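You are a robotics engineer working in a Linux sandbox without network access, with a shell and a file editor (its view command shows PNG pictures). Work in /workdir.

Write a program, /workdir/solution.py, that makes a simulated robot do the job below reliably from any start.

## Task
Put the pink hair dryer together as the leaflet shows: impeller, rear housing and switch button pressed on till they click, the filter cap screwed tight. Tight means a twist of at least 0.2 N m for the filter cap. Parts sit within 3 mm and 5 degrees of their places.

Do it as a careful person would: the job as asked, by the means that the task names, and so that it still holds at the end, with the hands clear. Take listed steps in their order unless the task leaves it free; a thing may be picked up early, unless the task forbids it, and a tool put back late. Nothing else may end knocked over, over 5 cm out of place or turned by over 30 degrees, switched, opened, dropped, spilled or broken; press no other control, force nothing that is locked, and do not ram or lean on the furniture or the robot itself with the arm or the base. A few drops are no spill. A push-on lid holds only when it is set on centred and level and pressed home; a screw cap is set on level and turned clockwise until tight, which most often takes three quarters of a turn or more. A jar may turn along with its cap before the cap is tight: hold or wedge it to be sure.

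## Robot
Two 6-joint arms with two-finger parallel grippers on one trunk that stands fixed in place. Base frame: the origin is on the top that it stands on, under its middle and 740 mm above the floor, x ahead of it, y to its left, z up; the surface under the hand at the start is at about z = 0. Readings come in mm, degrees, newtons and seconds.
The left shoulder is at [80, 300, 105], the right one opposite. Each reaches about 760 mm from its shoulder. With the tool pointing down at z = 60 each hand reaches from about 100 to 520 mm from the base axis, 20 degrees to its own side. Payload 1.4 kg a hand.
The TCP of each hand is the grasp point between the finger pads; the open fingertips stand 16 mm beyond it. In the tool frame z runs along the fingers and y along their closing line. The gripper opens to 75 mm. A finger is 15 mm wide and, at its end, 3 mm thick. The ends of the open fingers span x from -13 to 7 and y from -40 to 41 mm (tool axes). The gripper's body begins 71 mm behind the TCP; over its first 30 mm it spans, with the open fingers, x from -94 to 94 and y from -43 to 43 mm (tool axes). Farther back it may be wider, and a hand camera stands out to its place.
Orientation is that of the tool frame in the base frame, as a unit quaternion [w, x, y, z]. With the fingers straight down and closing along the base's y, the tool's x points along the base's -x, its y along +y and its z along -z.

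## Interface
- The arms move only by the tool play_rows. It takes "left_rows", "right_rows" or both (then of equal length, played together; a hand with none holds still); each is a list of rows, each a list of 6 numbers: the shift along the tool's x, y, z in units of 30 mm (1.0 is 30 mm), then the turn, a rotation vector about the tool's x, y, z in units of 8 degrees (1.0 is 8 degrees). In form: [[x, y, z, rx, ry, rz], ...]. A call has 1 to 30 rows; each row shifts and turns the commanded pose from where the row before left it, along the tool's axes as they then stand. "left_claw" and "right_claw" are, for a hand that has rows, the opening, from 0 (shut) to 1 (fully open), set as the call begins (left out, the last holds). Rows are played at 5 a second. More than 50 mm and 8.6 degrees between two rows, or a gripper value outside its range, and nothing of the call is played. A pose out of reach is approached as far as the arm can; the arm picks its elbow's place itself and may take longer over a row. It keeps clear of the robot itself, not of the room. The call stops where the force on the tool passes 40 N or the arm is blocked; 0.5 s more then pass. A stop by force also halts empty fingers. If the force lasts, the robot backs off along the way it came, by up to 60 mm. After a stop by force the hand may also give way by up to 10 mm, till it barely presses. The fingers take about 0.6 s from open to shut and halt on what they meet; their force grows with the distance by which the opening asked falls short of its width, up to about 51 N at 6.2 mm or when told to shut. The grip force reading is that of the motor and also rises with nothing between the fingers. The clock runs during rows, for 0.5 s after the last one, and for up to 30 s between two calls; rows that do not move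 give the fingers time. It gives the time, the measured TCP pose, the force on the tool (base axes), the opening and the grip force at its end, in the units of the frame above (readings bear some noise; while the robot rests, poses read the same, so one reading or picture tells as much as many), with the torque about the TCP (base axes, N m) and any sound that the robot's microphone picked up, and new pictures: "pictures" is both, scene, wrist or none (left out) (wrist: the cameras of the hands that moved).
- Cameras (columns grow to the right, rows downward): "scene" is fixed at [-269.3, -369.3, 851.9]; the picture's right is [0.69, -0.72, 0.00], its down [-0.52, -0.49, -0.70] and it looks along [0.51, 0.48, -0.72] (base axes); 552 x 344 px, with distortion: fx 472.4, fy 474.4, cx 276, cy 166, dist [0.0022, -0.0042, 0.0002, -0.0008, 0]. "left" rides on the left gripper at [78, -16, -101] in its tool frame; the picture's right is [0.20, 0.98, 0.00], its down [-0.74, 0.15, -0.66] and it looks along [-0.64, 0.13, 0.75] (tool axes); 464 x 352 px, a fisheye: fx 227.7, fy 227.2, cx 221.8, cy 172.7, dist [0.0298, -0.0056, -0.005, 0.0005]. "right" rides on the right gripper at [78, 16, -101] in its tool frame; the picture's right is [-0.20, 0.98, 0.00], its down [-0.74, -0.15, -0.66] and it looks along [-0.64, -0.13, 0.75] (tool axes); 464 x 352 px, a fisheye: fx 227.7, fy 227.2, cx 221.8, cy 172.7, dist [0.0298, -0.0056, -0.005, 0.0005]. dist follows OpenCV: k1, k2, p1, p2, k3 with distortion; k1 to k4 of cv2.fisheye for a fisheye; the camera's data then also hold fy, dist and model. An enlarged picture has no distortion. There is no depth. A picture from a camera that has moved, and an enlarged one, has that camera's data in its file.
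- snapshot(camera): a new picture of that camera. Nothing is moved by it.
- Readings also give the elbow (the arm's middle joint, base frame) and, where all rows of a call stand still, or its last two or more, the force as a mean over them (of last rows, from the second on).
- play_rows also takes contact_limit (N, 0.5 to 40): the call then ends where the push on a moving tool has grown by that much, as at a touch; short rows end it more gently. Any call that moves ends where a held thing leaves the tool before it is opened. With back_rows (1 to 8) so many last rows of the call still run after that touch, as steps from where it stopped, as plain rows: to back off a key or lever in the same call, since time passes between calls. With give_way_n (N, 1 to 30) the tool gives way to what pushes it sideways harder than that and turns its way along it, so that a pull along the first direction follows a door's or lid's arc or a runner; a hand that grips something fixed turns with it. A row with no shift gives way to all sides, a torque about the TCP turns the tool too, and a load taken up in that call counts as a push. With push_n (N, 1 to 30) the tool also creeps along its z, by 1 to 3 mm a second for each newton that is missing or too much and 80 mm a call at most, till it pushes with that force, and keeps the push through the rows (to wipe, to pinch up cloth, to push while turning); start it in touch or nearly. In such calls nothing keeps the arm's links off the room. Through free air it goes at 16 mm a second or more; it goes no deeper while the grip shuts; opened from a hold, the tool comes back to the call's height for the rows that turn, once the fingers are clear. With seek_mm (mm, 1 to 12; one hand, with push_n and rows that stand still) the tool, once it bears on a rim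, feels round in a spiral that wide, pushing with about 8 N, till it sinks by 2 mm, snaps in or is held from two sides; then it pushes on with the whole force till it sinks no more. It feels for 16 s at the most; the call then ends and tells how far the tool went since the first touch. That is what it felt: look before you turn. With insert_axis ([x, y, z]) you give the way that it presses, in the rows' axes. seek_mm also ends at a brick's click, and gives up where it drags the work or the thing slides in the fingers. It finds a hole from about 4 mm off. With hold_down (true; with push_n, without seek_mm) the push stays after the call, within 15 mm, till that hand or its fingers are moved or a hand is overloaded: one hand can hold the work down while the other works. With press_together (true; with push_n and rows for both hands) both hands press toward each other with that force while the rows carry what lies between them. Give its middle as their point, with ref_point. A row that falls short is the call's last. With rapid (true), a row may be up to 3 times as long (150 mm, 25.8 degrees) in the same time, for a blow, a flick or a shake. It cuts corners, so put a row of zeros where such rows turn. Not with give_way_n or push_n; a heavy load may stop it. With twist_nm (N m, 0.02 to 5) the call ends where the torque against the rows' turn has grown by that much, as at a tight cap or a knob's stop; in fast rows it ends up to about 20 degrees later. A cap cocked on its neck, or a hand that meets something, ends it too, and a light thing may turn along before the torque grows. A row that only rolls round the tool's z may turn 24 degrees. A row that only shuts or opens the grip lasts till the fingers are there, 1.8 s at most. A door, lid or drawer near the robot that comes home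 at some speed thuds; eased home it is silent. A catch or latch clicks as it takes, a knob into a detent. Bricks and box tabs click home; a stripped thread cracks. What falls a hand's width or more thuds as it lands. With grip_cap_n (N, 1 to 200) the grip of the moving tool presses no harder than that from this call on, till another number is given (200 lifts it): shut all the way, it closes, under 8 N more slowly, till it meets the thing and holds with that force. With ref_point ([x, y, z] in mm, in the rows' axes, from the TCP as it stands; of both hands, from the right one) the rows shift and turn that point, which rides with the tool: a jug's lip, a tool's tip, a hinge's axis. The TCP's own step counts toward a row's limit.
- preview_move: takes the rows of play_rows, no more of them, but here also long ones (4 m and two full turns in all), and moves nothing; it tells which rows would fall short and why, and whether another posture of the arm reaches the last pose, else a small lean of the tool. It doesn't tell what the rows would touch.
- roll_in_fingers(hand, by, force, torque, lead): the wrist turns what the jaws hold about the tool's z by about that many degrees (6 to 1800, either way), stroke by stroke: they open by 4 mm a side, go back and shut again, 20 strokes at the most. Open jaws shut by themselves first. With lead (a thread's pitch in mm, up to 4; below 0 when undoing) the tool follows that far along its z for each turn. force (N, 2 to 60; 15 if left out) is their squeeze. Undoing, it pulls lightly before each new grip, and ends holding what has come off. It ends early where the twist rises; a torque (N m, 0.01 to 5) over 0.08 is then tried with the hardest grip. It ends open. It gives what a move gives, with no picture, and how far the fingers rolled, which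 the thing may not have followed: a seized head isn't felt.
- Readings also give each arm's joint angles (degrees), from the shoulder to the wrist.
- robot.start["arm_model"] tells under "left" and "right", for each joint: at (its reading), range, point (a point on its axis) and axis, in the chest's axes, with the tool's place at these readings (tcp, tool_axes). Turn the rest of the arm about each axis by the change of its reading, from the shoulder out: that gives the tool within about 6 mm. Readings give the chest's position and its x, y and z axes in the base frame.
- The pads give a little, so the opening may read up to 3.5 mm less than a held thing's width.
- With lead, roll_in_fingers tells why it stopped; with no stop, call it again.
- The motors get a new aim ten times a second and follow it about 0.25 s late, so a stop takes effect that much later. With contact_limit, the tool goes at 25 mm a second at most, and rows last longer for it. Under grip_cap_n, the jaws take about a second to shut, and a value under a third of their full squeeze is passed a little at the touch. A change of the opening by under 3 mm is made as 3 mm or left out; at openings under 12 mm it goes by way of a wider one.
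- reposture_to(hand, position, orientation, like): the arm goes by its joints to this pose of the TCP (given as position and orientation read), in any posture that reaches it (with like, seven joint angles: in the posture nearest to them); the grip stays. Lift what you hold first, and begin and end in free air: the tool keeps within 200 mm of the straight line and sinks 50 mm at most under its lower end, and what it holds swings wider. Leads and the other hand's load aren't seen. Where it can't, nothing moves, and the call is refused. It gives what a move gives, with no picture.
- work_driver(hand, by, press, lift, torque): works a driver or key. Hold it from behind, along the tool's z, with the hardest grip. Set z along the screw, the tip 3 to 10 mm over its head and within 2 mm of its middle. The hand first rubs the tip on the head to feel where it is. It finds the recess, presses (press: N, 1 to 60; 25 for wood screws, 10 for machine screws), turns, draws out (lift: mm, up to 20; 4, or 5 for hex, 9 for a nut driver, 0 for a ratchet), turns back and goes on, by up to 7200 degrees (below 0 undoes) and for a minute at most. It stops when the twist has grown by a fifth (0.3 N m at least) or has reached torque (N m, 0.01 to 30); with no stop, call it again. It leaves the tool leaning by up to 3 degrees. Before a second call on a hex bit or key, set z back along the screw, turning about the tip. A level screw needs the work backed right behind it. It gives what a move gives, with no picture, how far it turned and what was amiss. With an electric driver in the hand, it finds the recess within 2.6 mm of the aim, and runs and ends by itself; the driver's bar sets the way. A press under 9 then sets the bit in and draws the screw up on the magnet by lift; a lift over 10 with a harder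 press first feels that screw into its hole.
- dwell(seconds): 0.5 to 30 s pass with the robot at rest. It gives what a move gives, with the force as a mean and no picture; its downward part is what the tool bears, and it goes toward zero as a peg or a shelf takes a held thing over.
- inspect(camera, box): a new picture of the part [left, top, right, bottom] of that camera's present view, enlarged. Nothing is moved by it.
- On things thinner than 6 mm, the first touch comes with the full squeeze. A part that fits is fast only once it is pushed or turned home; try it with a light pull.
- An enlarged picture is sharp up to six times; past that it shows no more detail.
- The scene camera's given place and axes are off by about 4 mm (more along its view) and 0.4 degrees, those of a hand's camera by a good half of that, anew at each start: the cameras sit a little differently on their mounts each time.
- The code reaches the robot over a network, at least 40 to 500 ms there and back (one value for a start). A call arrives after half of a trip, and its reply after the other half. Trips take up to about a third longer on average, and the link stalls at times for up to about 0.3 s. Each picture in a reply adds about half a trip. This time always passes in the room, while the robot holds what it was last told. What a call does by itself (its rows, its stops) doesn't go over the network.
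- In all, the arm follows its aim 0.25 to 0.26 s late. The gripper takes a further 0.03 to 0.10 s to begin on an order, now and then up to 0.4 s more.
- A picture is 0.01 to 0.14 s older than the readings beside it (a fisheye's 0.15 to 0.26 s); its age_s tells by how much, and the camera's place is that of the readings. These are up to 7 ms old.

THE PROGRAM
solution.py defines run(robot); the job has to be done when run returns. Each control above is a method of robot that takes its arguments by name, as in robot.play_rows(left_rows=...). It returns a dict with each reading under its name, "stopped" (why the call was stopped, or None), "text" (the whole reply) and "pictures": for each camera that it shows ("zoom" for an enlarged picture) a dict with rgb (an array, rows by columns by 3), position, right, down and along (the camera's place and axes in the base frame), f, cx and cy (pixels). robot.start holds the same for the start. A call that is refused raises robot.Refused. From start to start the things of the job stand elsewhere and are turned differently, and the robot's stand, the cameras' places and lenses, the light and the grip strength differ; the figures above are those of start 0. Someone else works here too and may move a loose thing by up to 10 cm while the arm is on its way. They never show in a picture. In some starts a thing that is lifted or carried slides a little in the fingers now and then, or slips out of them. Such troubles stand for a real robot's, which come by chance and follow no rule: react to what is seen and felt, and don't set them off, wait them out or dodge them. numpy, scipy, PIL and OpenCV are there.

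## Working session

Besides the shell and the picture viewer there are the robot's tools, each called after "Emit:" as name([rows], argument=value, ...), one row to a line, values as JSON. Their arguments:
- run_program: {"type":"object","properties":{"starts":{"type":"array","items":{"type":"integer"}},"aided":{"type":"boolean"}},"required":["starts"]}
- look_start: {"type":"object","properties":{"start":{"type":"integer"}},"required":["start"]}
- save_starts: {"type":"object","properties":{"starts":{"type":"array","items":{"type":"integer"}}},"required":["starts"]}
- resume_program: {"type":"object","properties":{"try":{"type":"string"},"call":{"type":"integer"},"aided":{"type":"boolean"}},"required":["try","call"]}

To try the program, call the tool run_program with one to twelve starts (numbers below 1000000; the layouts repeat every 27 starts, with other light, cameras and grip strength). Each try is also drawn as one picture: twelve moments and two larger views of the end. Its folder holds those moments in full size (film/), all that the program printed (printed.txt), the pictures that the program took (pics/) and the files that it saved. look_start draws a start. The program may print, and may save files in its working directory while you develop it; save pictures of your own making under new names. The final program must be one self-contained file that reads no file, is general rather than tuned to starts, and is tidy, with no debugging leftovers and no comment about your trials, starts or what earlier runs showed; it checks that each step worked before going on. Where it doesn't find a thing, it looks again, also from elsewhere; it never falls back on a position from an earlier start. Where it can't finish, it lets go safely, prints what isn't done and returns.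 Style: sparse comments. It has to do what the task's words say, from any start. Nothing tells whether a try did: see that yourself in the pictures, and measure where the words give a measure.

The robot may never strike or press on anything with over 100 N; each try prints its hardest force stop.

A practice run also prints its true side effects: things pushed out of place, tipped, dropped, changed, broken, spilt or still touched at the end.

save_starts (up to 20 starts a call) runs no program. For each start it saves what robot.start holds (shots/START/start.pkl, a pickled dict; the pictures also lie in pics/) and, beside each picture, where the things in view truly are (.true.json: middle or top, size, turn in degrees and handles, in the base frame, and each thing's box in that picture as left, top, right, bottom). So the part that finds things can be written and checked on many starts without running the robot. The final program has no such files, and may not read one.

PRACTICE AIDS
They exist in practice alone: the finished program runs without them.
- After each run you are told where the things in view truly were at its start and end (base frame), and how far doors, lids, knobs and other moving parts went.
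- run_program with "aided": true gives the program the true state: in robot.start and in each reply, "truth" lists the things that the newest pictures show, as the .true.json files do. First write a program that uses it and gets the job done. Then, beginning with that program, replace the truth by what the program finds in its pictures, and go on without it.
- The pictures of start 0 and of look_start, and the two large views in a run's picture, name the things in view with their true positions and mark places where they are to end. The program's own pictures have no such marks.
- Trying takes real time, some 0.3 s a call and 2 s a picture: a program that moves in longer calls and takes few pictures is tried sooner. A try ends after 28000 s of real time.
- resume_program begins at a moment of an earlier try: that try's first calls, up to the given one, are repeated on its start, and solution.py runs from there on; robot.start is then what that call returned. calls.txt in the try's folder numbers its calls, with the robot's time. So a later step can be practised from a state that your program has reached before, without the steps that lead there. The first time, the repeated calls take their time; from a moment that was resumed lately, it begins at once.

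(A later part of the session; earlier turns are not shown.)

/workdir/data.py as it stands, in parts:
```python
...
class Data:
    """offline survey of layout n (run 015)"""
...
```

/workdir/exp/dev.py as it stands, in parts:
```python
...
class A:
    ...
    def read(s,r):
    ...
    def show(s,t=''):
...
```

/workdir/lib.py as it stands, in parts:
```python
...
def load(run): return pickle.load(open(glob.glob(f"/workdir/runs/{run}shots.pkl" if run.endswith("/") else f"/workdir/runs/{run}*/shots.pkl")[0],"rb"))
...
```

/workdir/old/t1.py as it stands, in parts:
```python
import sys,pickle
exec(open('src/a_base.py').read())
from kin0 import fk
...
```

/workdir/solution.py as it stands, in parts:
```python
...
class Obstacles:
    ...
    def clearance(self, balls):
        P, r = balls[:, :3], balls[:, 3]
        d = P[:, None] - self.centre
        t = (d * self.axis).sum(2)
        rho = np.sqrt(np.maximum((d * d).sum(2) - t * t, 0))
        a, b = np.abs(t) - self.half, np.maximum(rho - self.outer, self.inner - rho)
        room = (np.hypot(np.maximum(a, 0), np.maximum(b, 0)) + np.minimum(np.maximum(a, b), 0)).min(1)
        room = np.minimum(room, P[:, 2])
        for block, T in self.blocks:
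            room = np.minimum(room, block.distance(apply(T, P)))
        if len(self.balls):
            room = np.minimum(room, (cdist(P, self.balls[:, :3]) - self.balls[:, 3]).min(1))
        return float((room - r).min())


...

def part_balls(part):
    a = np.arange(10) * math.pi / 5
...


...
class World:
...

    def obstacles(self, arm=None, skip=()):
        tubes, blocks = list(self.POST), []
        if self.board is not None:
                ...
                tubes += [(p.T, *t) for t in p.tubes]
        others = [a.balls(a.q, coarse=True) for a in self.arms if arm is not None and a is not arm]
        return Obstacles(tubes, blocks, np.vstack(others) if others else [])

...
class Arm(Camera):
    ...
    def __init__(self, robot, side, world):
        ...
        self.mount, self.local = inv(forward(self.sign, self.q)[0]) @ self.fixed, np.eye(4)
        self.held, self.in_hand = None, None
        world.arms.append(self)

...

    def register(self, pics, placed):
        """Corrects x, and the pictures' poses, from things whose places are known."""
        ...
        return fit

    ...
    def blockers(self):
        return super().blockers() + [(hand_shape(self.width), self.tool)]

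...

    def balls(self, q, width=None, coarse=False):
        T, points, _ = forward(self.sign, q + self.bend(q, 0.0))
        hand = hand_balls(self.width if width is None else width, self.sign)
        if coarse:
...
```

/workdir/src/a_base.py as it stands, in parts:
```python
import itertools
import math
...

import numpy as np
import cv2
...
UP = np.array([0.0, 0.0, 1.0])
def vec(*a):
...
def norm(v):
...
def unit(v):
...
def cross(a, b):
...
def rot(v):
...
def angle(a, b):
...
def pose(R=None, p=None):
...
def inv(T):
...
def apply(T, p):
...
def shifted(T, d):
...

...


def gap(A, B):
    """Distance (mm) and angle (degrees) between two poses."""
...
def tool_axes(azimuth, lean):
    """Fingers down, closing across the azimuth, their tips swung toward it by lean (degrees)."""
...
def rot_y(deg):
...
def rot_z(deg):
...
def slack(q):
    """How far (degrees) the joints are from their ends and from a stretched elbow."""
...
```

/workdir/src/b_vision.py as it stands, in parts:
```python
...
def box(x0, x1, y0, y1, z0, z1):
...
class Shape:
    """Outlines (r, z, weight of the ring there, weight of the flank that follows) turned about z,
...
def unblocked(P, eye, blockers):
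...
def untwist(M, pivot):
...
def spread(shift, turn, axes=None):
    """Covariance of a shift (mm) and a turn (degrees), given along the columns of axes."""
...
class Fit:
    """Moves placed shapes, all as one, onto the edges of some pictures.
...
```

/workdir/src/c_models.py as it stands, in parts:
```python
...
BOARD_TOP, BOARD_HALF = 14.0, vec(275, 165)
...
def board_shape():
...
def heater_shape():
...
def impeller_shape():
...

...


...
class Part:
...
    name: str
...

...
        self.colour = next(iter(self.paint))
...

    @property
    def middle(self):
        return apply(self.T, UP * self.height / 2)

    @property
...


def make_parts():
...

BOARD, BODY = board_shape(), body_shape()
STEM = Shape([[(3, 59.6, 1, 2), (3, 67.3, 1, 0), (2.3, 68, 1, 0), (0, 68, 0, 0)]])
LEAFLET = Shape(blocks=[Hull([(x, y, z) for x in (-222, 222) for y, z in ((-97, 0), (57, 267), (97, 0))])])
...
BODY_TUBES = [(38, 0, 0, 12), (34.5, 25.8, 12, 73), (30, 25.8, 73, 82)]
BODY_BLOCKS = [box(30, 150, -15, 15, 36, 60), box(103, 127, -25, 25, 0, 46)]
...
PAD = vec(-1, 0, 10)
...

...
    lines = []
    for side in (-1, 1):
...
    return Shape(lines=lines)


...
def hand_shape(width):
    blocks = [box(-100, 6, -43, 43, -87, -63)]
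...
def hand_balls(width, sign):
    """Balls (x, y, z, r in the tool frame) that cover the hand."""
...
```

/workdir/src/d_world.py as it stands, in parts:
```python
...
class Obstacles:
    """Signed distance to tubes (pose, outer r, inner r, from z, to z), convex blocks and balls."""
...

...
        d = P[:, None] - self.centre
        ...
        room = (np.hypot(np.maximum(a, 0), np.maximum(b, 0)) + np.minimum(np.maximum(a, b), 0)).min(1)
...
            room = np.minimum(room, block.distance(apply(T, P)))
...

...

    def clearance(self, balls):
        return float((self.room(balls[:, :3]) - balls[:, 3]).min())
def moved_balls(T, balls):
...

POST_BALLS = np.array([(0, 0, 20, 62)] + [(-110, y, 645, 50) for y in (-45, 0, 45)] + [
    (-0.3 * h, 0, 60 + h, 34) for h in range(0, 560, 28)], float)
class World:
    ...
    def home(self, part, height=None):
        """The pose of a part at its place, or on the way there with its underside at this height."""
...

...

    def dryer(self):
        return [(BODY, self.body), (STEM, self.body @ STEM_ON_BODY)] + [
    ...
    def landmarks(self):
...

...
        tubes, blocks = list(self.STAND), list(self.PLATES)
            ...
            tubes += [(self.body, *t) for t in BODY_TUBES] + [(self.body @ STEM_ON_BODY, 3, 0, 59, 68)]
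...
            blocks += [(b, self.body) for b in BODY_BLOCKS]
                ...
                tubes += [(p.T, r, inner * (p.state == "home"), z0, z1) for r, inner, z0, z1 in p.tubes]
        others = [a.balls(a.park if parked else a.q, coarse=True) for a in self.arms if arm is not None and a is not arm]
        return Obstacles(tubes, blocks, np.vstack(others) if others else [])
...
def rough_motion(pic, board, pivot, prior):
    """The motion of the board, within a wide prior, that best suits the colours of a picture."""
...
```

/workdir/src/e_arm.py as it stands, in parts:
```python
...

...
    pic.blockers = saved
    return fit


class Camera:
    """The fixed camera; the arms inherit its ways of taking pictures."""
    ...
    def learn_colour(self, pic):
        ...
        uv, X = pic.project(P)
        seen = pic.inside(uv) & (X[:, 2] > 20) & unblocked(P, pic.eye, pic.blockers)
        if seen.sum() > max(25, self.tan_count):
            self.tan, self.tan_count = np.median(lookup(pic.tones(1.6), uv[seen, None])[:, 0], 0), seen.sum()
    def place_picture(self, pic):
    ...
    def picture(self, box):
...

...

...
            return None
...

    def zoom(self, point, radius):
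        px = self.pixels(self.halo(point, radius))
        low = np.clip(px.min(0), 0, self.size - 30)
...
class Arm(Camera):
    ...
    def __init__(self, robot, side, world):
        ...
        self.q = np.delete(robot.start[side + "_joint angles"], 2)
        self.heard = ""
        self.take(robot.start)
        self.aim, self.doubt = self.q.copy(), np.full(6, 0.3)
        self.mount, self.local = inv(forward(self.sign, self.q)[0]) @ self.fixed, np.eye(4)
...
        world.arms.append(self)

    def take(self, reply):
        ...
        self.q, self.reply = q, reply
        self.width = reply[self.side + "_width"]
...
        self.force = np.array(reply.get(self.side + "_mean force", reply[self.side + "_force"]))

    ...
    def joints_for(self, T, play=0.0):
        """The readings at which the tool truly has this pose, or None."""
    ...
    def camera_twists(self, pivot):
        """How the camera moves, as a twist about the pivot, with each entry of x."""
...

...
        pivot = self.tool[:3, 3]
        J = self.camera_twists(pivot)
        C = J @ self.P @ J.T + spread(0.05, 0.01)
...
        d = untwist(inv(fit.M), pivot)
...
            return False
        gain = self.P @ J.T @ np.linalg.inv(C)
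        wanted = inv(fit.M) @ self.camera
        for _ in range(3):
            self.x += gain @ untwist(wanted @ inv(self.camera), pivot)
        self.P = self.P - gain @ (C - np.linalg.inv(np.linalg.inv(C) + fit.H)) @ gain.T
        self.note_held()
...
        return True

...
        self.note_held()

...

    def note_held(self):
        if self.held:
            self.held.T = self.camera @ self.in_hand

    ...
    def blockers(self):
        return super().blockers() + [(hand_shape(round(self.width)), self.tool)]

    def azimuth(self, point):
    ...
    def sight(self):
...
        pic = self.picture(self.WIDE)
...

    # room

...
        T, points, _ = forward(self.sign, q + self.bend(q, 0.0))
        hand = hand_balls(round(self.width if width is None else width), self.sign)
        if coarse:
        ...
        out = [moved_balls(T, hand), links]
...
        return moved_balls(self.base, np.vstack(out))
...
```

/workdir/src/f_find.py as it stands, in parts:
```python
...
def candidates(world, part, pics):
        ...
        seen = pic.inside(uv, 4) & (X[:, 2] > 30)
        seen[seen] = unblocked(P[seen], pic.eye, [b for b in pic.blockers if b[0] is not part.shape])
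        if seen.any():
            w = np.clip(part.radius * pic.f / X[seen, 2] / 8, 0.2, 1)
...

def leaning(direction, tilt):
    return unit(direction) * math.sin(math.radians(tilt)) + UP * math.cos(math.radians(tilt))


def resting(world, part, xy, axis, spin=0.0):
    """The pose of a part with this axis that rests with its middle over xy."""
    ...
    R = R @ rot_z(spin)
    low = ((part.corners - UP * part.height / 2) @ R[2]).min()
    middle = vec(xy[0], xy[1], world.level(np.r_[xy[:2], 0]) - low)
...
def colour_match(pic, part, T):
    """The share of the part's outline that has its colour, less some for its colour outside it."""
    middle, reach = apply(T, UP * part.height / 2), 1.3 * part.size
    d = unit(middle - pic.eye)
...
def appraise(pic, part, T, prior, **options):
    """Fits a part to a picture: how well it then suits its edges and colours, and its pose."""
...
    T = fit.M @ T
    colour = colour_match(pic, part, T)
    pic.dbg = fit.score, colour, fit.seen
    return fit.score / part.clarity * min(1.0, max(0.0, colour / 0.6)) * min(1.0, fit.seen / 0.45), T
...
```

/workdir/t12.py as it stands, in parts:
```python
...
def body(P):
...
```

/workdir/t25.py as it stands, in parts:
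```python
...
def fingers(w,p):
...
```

View /workdir/view/a.png

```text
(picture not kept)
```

```bash
cd /workdir && python - <<'E'
s=open('src/c_models.py').read()
a=s.index('class Part:'); b=s.index('BOARD, BODY = board_shape()')
s=s[:a]+'''Grip = namedtuple("Grip", "height width shy", defaults=(0,))


@dataclass(eq=False)
class Part:
    """A part in its own frame: z along its axis, from its underside."""
    name: str
    shape: Shape
    tubes: list             # (outer r, inner r, from z, to z) that fill its room
    paint: dict             # its materials, the main one first
    clarity: float          # the share of its edges that a picture usually bears out
    grips: list             # the first is for putting it in
    squeeze: float
    mouth: float            # heights of its underside in the body's frame: where it enters,
    release: float          # where the fingers' travel ends
    seat: float             # and where it belongs
    snaps: bool = False
    snug: bool = False
    fold: int = 0           # its count of blades or plates
    lying: float = 90       # its tilt when it has fallen over
    reversible: bool = False
    T: np.ndarray = None
    state: str = "loose"

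    def __post_init__(self):
        self.radius, self.height = max(t[0] for t in self.tubes), max(t[3] for t in self.tubes)
        self.size = math.hypot(self.radius, self.height / 2)
        self.colour = next(iter(self.paint))
        a = np.arange(12) * math.pi / 6
        self.corners = np.array([(r * math.cos(b), r * math.sin(b), z) for r, _, *ends in self.tubes for z in ends for b in a])

    @property
    def middle(self):
        return apply(self.T, UP * self.height / 2)

    @property
    def tilt(self):
        return angle(self.T[:3, 2], UP)


def make_parts():
    """The parts in the leaflet's order."""
    liner = Shape([[(23, 0, 1, 0), (25.5, 0, 1, 1), (25.5, 60, 1, 0), (23, 60, 1, 0), (23, 0, 0, 0)]])
    motor = Shape([[(21, 0, 0, 0), (25.5, 0, 1, 1), (25.5, 11.3, 1, 0), (21, 11.3, 1, 0), (21, 0, 0, 0)],
                   [(0, 0, 0, 0), (12, 0, 0, 1), (12, 34.4, 1, 0), (10.5, 36, 1, 0), (2, 36, 0, 1), (2, 46, 1, 0),
                    (0, 46, 0, 0)]])
    housing = Shape([[(30.3, 0, 0, 0), (34.5, 0, 1, 1), (34.5, 16.5, 0, 1), (31.7, 51.8, 1, 1), (27.7, 62, 0, 0),
                      (26, 62, 1, 1), (26, 76, 1, 0), (22, 76, 1, 0), (22, 66, 0, 0), (0, 66, 0, 0)]])
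    lint = Shape([[(0, 0, 0, 0), (20.9, 0.2, 1, 1), (20.9, 15.8, 1, 0), (0, 15.8, 0, 0)]])
    cap = Shape([[(26.3, 0, 1, 0), (29.8, 0, 1, 1), (29.8, 20, 1, 0), (26.3, 20, 1, 0), (0, 20, 0, 0)]])
    button = Shape([[(0, 8, 0, 0), (3, 8, 0, 0), (3, 1.4, 1.5, 0), (4.4, 0, 0, 0), (9, 0, 1, 1), (9, 14, 1, 1),
                     (7, 16, 1, 0), (0, 16, 0, 0)]])
    return [
        Part("mica liner", liner, [(25.5, 23, 0, 60)], {"olive": 1, "black": 0.6}, 0.68,
             [Grip(54, 51), Grip(36, 51)], 25, 82, 41, 12, snug=True, reversible=True),
        Part("heater core", heater_shape(), [(22, 0, 0, 43), (8, 0, 43, 57)], {"olive": 1, "white": 0.7, "black": 0.3}, 0.65,
             [Grip(54, 16), Grip(26, 44)], 30, 82, 24, 12, fold=4),
        Part("dryer motor", motor, [(25.5, 0, 0, 11.3), (12, 0, 11.3, 36), (2, 0, 36, 46)], {"black": 1, "white": 0.5}, 0.68,
             [Grip(27, 24), Grip(6, 51)], 40, 82, 72, 72, snug=True, lying=122),
        Part("dryer impeller", impeller_shape(), [(25.5, 0, 0, 11), (9, 0, 11, 22)], {"white": 1}, 0.5,
             [Grip(22, 18), Grip(5, 50)], 50, 118, 112, 108, snaps=True, fold=7, lying=143),
        Part("rear housing", housing, [(34.5, 0, 0, 52), (31, 0, 52, 62), (26, 0, 62, 76)], {"pink": 1}, 0.66,
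             [Grip(73, 52)], 50, 82, 74, 72, snaps=True, lying=93),
        Part("lint filter", lint, [(21, 0, 0, 16)], {"teal": 1}, 0.78,
             [Grip(17, 42), Grip(12, 42), Grip(8, 42)], 5, 148, 141, 137, reversible=True),
        Part("filter cap", cap, [(30, 0, 0, 20)], {"white": 1}, 0.82, [Grip(14, 60), Grip(8, 60)], 40, 148, 141, 138),
        Part("switch button", button, [(9, 0, 0, 16)], {"black": 1}, 0.74,
             [Grip(13, 18), Grip(11, 18, 3.5), Grip(5, 18, 3.5)], 50, 68, 61, 60, snaps=True)]


'''+s[b:]
s=s.replace('''def hand_shape(width):''','''def finger_outline(width):
    """What the hand's own camera sees of the edges of its fingers."""
    lines = []
    for side in (-1, 1):
        v = [(x, side * (width / 2 + y), z) for x, y, z in (
            (6.3, 7.2, -11), (6.3, 2.4, 15.6), (5.3, 0.1, 16), (-5.3, -0.1, 14.9), (-27.7, 0.5, -10))]
        lines += zip(v, v[1:], (1, 3, 3, 1))
    return Shape(lines=lines)


@lru_cache(maxsize=None)
def hand_shape(width):''').replace('def hand_balls(width, sign):','@lru_cache(maxsize=None)\ndef hand_balls(width, sign):')
s=s.replace('''BODY_TUBES =''','''WALL = box(-1500, 1500, 358, 900, -100, 1500)
BODY_TUBES =''')
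open('src/c_models.py','w').write(s)

s=open('src/a_base.py').read()
s=s.replace('import math\n','import math\nfrom collections import namedtuple\nfrom dataclasses import dataclass\nfrom functools import lru_cache\n\n')
s=s.replace('''def gap(A, B):''','''def turned(T, point, axis, degrees):
    R = rot(unit(axis) * math.radians(degrees))
    return pose(R, point - R @ point) @ T


def gap(A, B):''')
open('src/a_base.py','w').write(s)

s=open('src/d_world.py').read()
a=s.index('def part_balls'); b=s.index('POST_BALLS =')
s=s[:a]+s[b:]
s=s.replace("(LEAFLET.blocks[0], self.leaflet)]","(WALL, self.board), (LEAFLET.blocks[0], self.leaflet)]")
s=s.replace("def obstacles(self, arm=None, skip=()):","def obstacles(self, arm=None, skip=(), parked=False):")
s=s.replace("a.balls(a.q, coarse=True) for a in self.arms if arm is not None and a is not arm]","a.balls(a.park if parked else a.q, coarse=True) for a in self.arms if arm is not None and a is not arm]")
open('src/d_world.py','w').write(s)

s=open('src/f_find.py').read()
s=s.replace("((part_balls(part)[:, :3] - UP","((part.corners - UP").replace("1.3 * math.hypot(part.radius, part.height / 2)","1.3 * part.size")
open('src/f_find.py','w').write(s)

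s=open('src/e_arm.py').read()
s=s.replace("hand_shape(self.width)","hand_shape(round(self.width))").replace("hand_balls(self.width if width is None else width, self.sign)","hand_balls(round(self.width if width is None else width), self.sign)")
s=s.replace("    def balls(self, q, width=None, coarse=False):","    def balls(self, q, width=None, coarse=False, load=True):")
s=s.replace('''        if self.held:
            out.append(moved_balls(T @ self.eye_in_hand @ self.in_hand, part_balls(self.held)))''','''        if self.held and load:
            out.append(np.pad(apply(T @ self.eye_in_hand @ self.in_hand, self.held.corners), ((0, 0), (0, 1))))''')
s=s.replace('''        self.held, self.in_hand = None, None
''','''        self.held, self.in_hand, self.park = None, None, self.q.copy()
''')
s=s.replace('''        self.width = reply[self.side + "_width"]
''','''        self.width = reply[self.side + "_width"]
        self.heard += str(reply.get("heard") or "")
''').replace("        self.take(robot.start)\n","        self.heard = \"\"\n        self.take(robot.start)\n")
a=s.index('    def register(self, pics, placed):'); b=s.index('    def note_held(self):')
s=s[:a]+'''    def register(self, pic):
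        """Corrects x, and the picture's pose, from the board and the dryer; tells whether it could."""
        pivot = self.tool[:3, 3]
        J = self.camera_twists(pivot)
        C = J @ self.P @ J.T + spread(0.05, 0.01)
        prior, placed = C * 1.5 + spread(0.3, 0.05), self.world.landmarks()
        fit = fit_in(pic, placed, pivot, prior)
        if np.trace(C[3:, 3:]) > math.radians(1.5) ** 2:
            other = fit_in(pic, placed, pivot, prior, rough_motion(pic, self.world.board, pivot, prior), (0.3, 0.15))
            fit = max(fit, other, key=lambda f: f.score)
        d = untwist(inv(fit.M), pivot)
        self.dbg = fit.score, fit.count, d @ np.linalg.solve(C + spread(1.0, 0.2), d)
        if fit.score < 0.45 or fit.count < 25 or d @ np.linalg.solve(C + spread(1.0, 0.2), d) > 40:
            return False
        gain = self.P @ J.T @ np.linalg.inv(C)
        wanted = inv(fit.M) @ self.camera
        for _ in range(3):
            self.x += gain @ untwist(wanted @ inv(self.camera), pivot)
        self.P = self.P - gain @ (C - np.linalg.inv(np.linalg.inv(C) + fit.H)) @ gain.T
        self.note_held()
        self.learn_colour(self.place_picture(pic))
        return True

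    def shift_by(self, M):
        self.local = M @ self.local
        self.note_held()

    def find_fingers(self):
        """Corrects the camera's place on the hand."""
        pic = self.zoom(self.tool[:3, 3], 52)
        pic.blockers = []
        fit = Fit([pic], [(finger_outline(self.width), self.tool)], pic.eye, spread(2.5, 0.25), spacing=4.0)
        if fit.score > 0.7:
            self.mount = inv(fit.M @ self.tool) @ self.camera
            self.x[self.MOUNT] = self.P[self.MOUNT] = self.P[:, self.MOUNT] = 0
            self.P[self.MOUNT, self.MOUNT] = spread(0.3, 0.15)
        return fit.score > 0.7

'''+s[b:]
s=s.replace('''        pic = self.picture(self.WIDE)
        pic.fit = self.register([pic], self.world.landmarks())
        return pic
''','''        """A wide picture, by which the arm also learns where it is; None if it could not."""
        self.shift_by(inv(self.local))
        pic = self.picture(self.WIDE)
        return pic if self.register(pic) else None
''')
s=s.replace('''    def zoom(self, point, radius):
''','''    def shift_by(self, M):
        self.fixed = M @ self.fixed

    def focus(self, point, radius, placed, doubt=1.5):
        """A picture of a place, with the camera's pose corrected by the known things there; None if they don't show."""
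        pic = self.zoom(point, radius)
        fit = fit_in(pic, placed, point, spread(doubt, 0.35))
        self.dbg = fit.score, fit.count, untwist(fit.M, point)
        if fit.score < 0.42 or fit.count < 15:
            return None
        self.shift_by(inv(fit.M))
        return self.place_picture(pic)

    def zoom(self, point, radius):
''')
s=s.replace('''class Camera:''','''def fit_in(pic, placed, pivot, prior, *args, **options):
    """Fits some of the things that the picture lists as its blockers."""
    saved = pic.blockers
    pic.blockers = [b for b in saved if not any(b[0] is shape for shape, _ in placed)]
    fit = Fit([pic], placed, pivot, prior, *args, **options)
    pic.blockers = saved
    return fit


class Camera:''')
open('src/e_arm.py','w').write(s)
E
cat > src/g_plan.py <<'E'


# ---------------------------------------------------------------- planning grasps

class Grasp(namedtuple("Grasp", "arm grip closing lean opening cost")):
    """The fingers close across a part's axis, along closing, and lean against that axis by lean."""

    def tool(self, T, back=0.0):
        z = T[:3, 2]
        y = unit(self.closing - (self.closing @ z) * z)
        R = np.c_[cross(y, z), y, z] @ tool_axes(0, self.lean)
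        return pose(R, T[:3, 3] + self.grip.height * z - R @ (PAD + UP * (self.grip.shy + back)))


def closing_lines(T, step=15):
    z = T[:3, 2]
    level = unit(cross(UP, z)) if abs(z[2]) < 0.995 else unit(cross(z, vec(1, 0, 0)))
    return [rot(z * math.radians(a)) @ level for a in range(0, 360, step)]


def strain(q):
    return abs(q[4] - 90) / 30 + abs(q[5]) / 80 + max(0.0, 14 - slack(q)) / 5


def flipped(part, T):
    return T @ pose(rot_y(180), UP * part.height)


class Planner:
    HOVER, RISE = 62.0, 30.0

    def __init__(self, world, part, main):
        self.world, self.part, self.main = world, part, main
        self.things = {arm: world.obstacles(arm, skip=[part], parked=True) for arm in world.arms}

    def grasp(self, arm, T, grip, lean):
        """The best way to take or leave the part at a pose with this grip and lean, or None."""
        things, own = self.things[arm], Obstacles([(T, r, 0, z0, z1) for r, _, z0, z1 in self.part.tubes], [], [])
        options = []
        for closing in closing_lines(T):
            g = Grasp(arm, grip, closing, lean, 0, 0)
            G = g.tool(T)
            q = arm.joints_for(G) if G[2, 2] < -0.5 and abs(G[2, 1]) < 0.65 else None
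            if slack(q) > 3:
                options.append((strain(q) + 2 * abs(G[2, 1]) + max(0.0, G[2, 2] + 0.8) * 5, g, G, q))
        best = None
        for cost, g, G, q in sorted(options, key=lambda o: o[0]):
            if best and best.cost <= cost:
                break
            if own.clearance(arm.balls(q, grip.width + 7, load=False)) < 0.3:
                continue
            way = [arm.joints_for(H) for H in (g.tool(T, 25), g.tool(T, self.HOVER), shifted(G, UP * self.RISE))]
            if min(map(slack, way)) < 2:
                continue
            for extra, penalty in ((24, 0), (13, 1.0)):
                opening = min(75, grip.width + extra)
                balls = arm.balls(q, opening, load=False)
                if things.clearance(balls) < 1:
                    continue
                rooms = [things.clearance(arm.balls(p, opening, load=False)) for p in way]
                side = things.clearance(balls[balls[:, 2] - balls[:, 3] > BOARD_TOP + 12])
                total = cost + penalty + max(0.0, 10 - min(side, *rooms)) / 2.5
                if min(rooms) > 3 and side > 2 and (not best or total < best.cost):
                    best = g._replace(opening=opening, cost=total)
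        return best

    def grasps(self, arm, T):
        """All ways to hold the part at a pose, by grip and lean."""
        tilt = angle(T[:3, 2], UP)
        leans = [a for a in range(-180, 180, 5) if abs(abs(a) - tilt) <= 60]
        found = {(grip, lean): self.grasp(arm, T, grip, lean) for grip in self.part.grips for lean in leans}
        return {key: g for key, g in found.items() if g}

    @lru_cache(maxsize=None)
    def entry(self, lean):
        """The best way for the main hand to bring the part home with this lean, or None."""
        world, part, arm = self.world, self.part, self.main
        things, grip, best = self.things[arm], part.grips[0], None
        ends = [world.home(part, h) for h in (part.release, part.mouth, world.headroom(part) + 20)]
        blockers = world.dryer() + [(p.shape, p.T) for p in world.parts if p.state == "loose" and p.T is not None and p is not part]
        for turn in range(-90, 91, 10):
            closing = rot_z(arm.azimuth(ends[0][:3, 3]) + turn)[:, 1]
            g = Grasp(arm, grip, closing, lean, min(75, grip.width + (12 if part.fold == 4 else 20)), 0)
            qs = [arm.joints_for(G) for G in [g.tool(T) for T in ends] + [g.tool(ends[0], 20)]]
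            if min(map(slack, qs)) < 2.5:
                continue
            balls = [arm.balls(q, g.opening, load=False) for q in qs[:3]]
            side = min(things.clearance(b[b[:, 3] > 1]) for b in balls)
            eye = (g.tool(ends[1]) @ arm.eye_in_hand)[:3, 3]
            mouth = ends[1][:3, 3] + UP * 3 + (part.radius + 8) * unit((eye - ends[1][:3, 3]) * (1, 1, 0))
            cost = max(map(strain, qs)) + max(0.0, 8 - side) / 3 + 3 * (not unblocked(mouth[None], eye, blockers)[0])
            if side > 1.5 and (not best or cost < best.cost):
                best = g._replace(cost=cost)
        return best

    def direct(self, T, leans=(25, 30, 20, 35, 40)):
        """The best pair of a grasp of the upright part and its entry, with their cost; or None."""
        pairs = []
        for lean in leans:
            entry = self.entry(lean)
            take = entry and self.grasp(self.main, T, self.part.grips[0], lean)
            if take:
                pairs.append((0.6 * take.cost + entry.cost + abs(lean - 25) / 10, take, entry))
        return min(pairs, key=lambda p: p[0], default=None)

    def spots(self, count):
        """Free places, on the board if there are any, that suit the main hand."""
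        world, things = self.world, self.things[self.main]
        grid = np.mgrid[-340:341:20, -280:141:20].reshape(2, -1).T.astype(float)
        beyond = (np.abs(grid) - BOARD_HALF).max(1)
        P = apply(world.board, np.c_[grid, np.full(len(grid), 30.0)])
        room = things.room_across(P) - self.part.size
        near, far = (np.linalg.norm((P - a.root)[:, :2], axis=1) for a in sorted(world.arms, key=lambda a: a is not self.main))
        cost = np.maximum(0, 70 - room) / 15 + np.abs(near - 340) / 50 + np.maximum(0, far - 480) / 120 + 2 * (beyond > 0)
        cost[(room < 15) | (np.abs(beyond) < self.part.size + 8)] = 99
        out = []
        while len(out) < count and cost.min() < 99:
            out.append(P[cost.argmin()])
            cost[np.linalg.norm(P - out[-1], axis=1) < 70] = 99
        return out

    def link(self, takes, leaves, askew):
        """The cheapest pair of a grasp and a way to leave the part, up to askew degrees off its resting pose."""
        pairs = [(take.cost + leave.cost + abs(off) / 3 + 0.3 * self.part.grips.index(grip), take, leave)
                 for (grip, lean), take in takes.items() for off in range(-askew, askew + 1, 5)
                 for leave in [leaves.get((grip, (lean + off + 180) % 360 - 180))] if leave]
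        return min(pairs, key=lambda p: p[0], default=None)

    def detour(self):
        """The first move of the best series that leaves the part upright in the main hand's reach:
        (the part's pose as it is to be taken, grasp, pose to leave it in, way to leave it); or None."""
        world, part = self.world, self.part
        askew = 25 if part.radius < 12 else 10
        starts = [part.T] + ([flipped(part, part.T)] if part.reversible else [])
        holds = {}

        def ways(arm, T):
            if (arm, id(T)) not in holds:
                holds[arm, id(T)] = self.grasps(arm, T)
            return holds[arm, id(T)]

        def step(T, goals):
            moves = [(pair[0] + left + 4, T, pair[1], goal, pair[2]) for arm in world.arms if ways(arm, T)
                     for goal, left in goals for pair in [self.link(ways(arm, T), ways(arm, goal), askew)] if pair]
            return min(moves, key=lambda m: m[0], default=None)

        def best_first_move(goals):
            return min(filter(None, (step(T, goals) for T in starts)), key=lambda m: m[0], default=None)

        spots = self.spots(8)
        upright = [resting(world, part, p, UP) for p in spots]
        goals = [(T, pair[0]) for T in upright for pair in [self.direct(T)] if pair][:5]
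        move = best_first_move(goals)
        lying = [resting(world, part, p, leaning(rot_z(a)[:, 0], part.lying)) for p in spots[:3] for a in range(0, 360, 30)]
        for _ in range(2):
            if move and move[0] < 16:
                break
            goals = goals + [(T, m[0]) for T in lying for m in [step(T, goals)] if m]
            move = best_first_move(goals)
        self.dbg = move and move[0]
        return move and move[1:]
E
python - <<'E'
s=open('/workdir/src/f_find.py').read()
s=s.replace('''    def leaning(direction, tilt):
        return unit(direction) * math.sin(math.radians(tilt)) + UP * math.cos(math.radians(tilt))

''','').replace('''def resting(world''','''def leaning(direction, tilt):
    return unit(direction) * math.sin(math.radians(tilt)) + UP * math.cos(math.radians(tilt))


def resting(world''')
a=s.index('    saved, pic.blockers = pic.blockers, [b for b in pic.blockers if b[0] is not part.shape]'); b=s.index('    pic.dbg =')
s=s[:a]+'''    fit = fit_in(pic, [(part.shape, T)], apply(T, UP * part.height / 2), prior, **options)
    T = fit.M @ T
    colour = colour_match(pic, part, T)
'''+s[b:]
s=s.replace("                                      pic.eye, pic.blockers)\n    if (on","                                      pic.eye, [b for b in pic.blockers if b[0] is not part.shape])\n    if (on")
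open('/workdir/src/f_find.py','w').write(s)
s=open('/workdir/src/d_world.py').read()
s=s.replace('''    def clearance(self, balls):''','''    def room_across(self, P):
        """Like room, but the surfaces that things stand on don't count."""
        return self.room(P, self.blocks[1:], 999)

    def clearance(self, balls):''')
s=s.replace("    def room(self, P):","    def room(self, P, blocks=None, depth=0):").replace("room = np.minimum(room, P[:, 2])\n        for block, T in self.blocks:","room = np.minimum(room, P[:, 2] + depth)\n        for block, T in blocks or self.blocks:")
s=s.replace("            blocks += [(BOARD.blocks[0], self.board), (WALL, self.board), (LEAFLET.blocks[0], self.leaflet)]","            blocks = [(BOARD.blocks[0], self.board), (WALL, self.board), (LEAFLET.blocks[0], self.leaflet)] + blocks")
s=s.replace('''    def dryer(self):''','''    def headroom(self, part):
        """The height over which a part can be brought in from the side."""
        return max([part.mouth] + [p.seat + p.height for p in self.parts if p.state == "home" and part.name != "switch button"])

    def dryer(self):''')
open('/workdir/src/d_world.py','w').write(s)
E
cat > t27.py <<'E'
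from data import *
poses=pickle.load(open('poses.pkl','rb'))
def park_pose(w,a):
    things=w.obstacles(); q1=-a.sign*a.azimuth(w.body[:3,3])
    opts=[vec(q1+d,q2,88,84,90,0) for q2 in(-40,-30,-20) for d in(0,-15,15,-30)]
    return next((q for q in opts if things.clearance(a.balls(q))>35),max(opts,key=lambda q:things.clearance(a.balls(q))))
def setup(n):
    D=Data(n); w=D.w
    for p in w.parts:
        p.T=poses[n,p.name]
        if p.tilt<4: p.T=resting(w,p,p.middle,UP)
    for a in w.arms: a.park=park_pose(w,a)
    return D,w,min(w.arms,key=lambda a:norm(a.root-w.body[:3,3]))
def az(g,T):
    G=g.tool(T); return f"{g.arm.side[0]} h{g.grip.height} l{g.lean} wl{angle(G[:3,2],-UP):.0f} c{g.cost:.1f}"
if __name__=='__main__':
  for n in map(int,sys.argv[1:]):
    D,w,main=setup(n); print(n,main.side,[(a.park[:2].round(),round(w.obstacles().clearance(a.balls(a.park)))) for a in w.arms])
    for p in w.parts:
        txt='   '+p.name.split()[-1][:4]; t0=time.time()
        for k in range(4):
            P=Planner(w,p,main); d=p.tilt<4 and P.direct(p.T)
            if d and (d[0]<4.5 or k): txt+=f' DIRECT {d[0]:.1f} {az(d[1],p.T)} entry c{d[2].cost:.1f}'; break
            m=P.detour()
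            if not m: txt+=' FAIL'+(f' direct {d[0]:.1f}' if d else ''); break
            T,take,goal,leave=m; txt+=f' [{P.dbg:.1f}: {az(take,T)} -> T{angle(goal[:3,2],UP):.0f} {apply(inv(w.board),goal[:3,3])[:2].round()} {az(leave,goal)}]'+(f'(direct {d[0]:.1f})' if d else ''); p.T=goal
        if k or 'FAIL' in txt or d[0]>2.5: print(txt,round(time.time()-t0,1))
        p.T=w.home(p); p.state='home'
E
time python t27.py 0 1 2 3 4 5
```

```text
Still running in the background as job /tmp/bash_jobs.1000/cc76946d289f (pid 3520).
```

```bash
cd /workdir; cat /tmp/bash_jobs.1000/cc76946d289f/stdout | tail -30; kill -- -$(cat /tmp/bash_jobs.1000/cc76946d289f/pid) 2>/dev/null; ls; wc -l src/*.py
```

```text
   filt FAIL 47.0
   cap FAIL 33.1
   butt FAIL 48.9
3 left [(array([ 37., -20.]), -25), (array([ 52., -20.]), -25)]
   line FAIL 33.4
   core FAIL 27.0
   moto FAIL 31.2
   impe FAIL 42.5
   hous FAIL 11.3
   filt FAIL 50.2
   cap FAIL 31.1
   butt FAIL 48.9
4 right [(array([ 54., -20.]), -25), (array([ 36., -20.]), -25)]
   line FAIL 32.5
   core FAIL 28.6
   moto FAIL 30.9
   impe FAIL 44.2
   hous FAIL 12.3
   filt FAIL 50.2
   cap FAIL 31.9
   butt FAIL 49.1
5 left [(array([ 18., -20.]), -25), (array([ 59., -20.]), -25)]
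   line FAIL 30.3
   core FAIL 23.8
   moto FAIL 26.5
   impe FAIL 35.7
   hous FAIL 9.9
   filt FAIL 43.3
   cap FAIL 29.1
   butt FAIL 49.9
__pycache__
build.sh
cal.pkl
cal2.pkl
calib.py
col.pkl
data.py
exp
lib.py
mont.py
old
pics
poses.pkl
runs
sh.py
shots
solution.py
src
start0
t12.py
t13.py
t14.py
t15.py
t16.py
t17.py
t18.py
t19.py
t20.py
t21.py
t22.py
t23.py
t24.py
t25.py
t26.py
t27.py
t3.py
t5.py
t6.py
view
  155 src/a_base.py
  312 src/b_vision.py
  163 src/c_models.py
  144 src/d_world.py
  404 src/e_arm.py
  184 src/f_find.py
  161 src/g_plan.py
 1523 total
```

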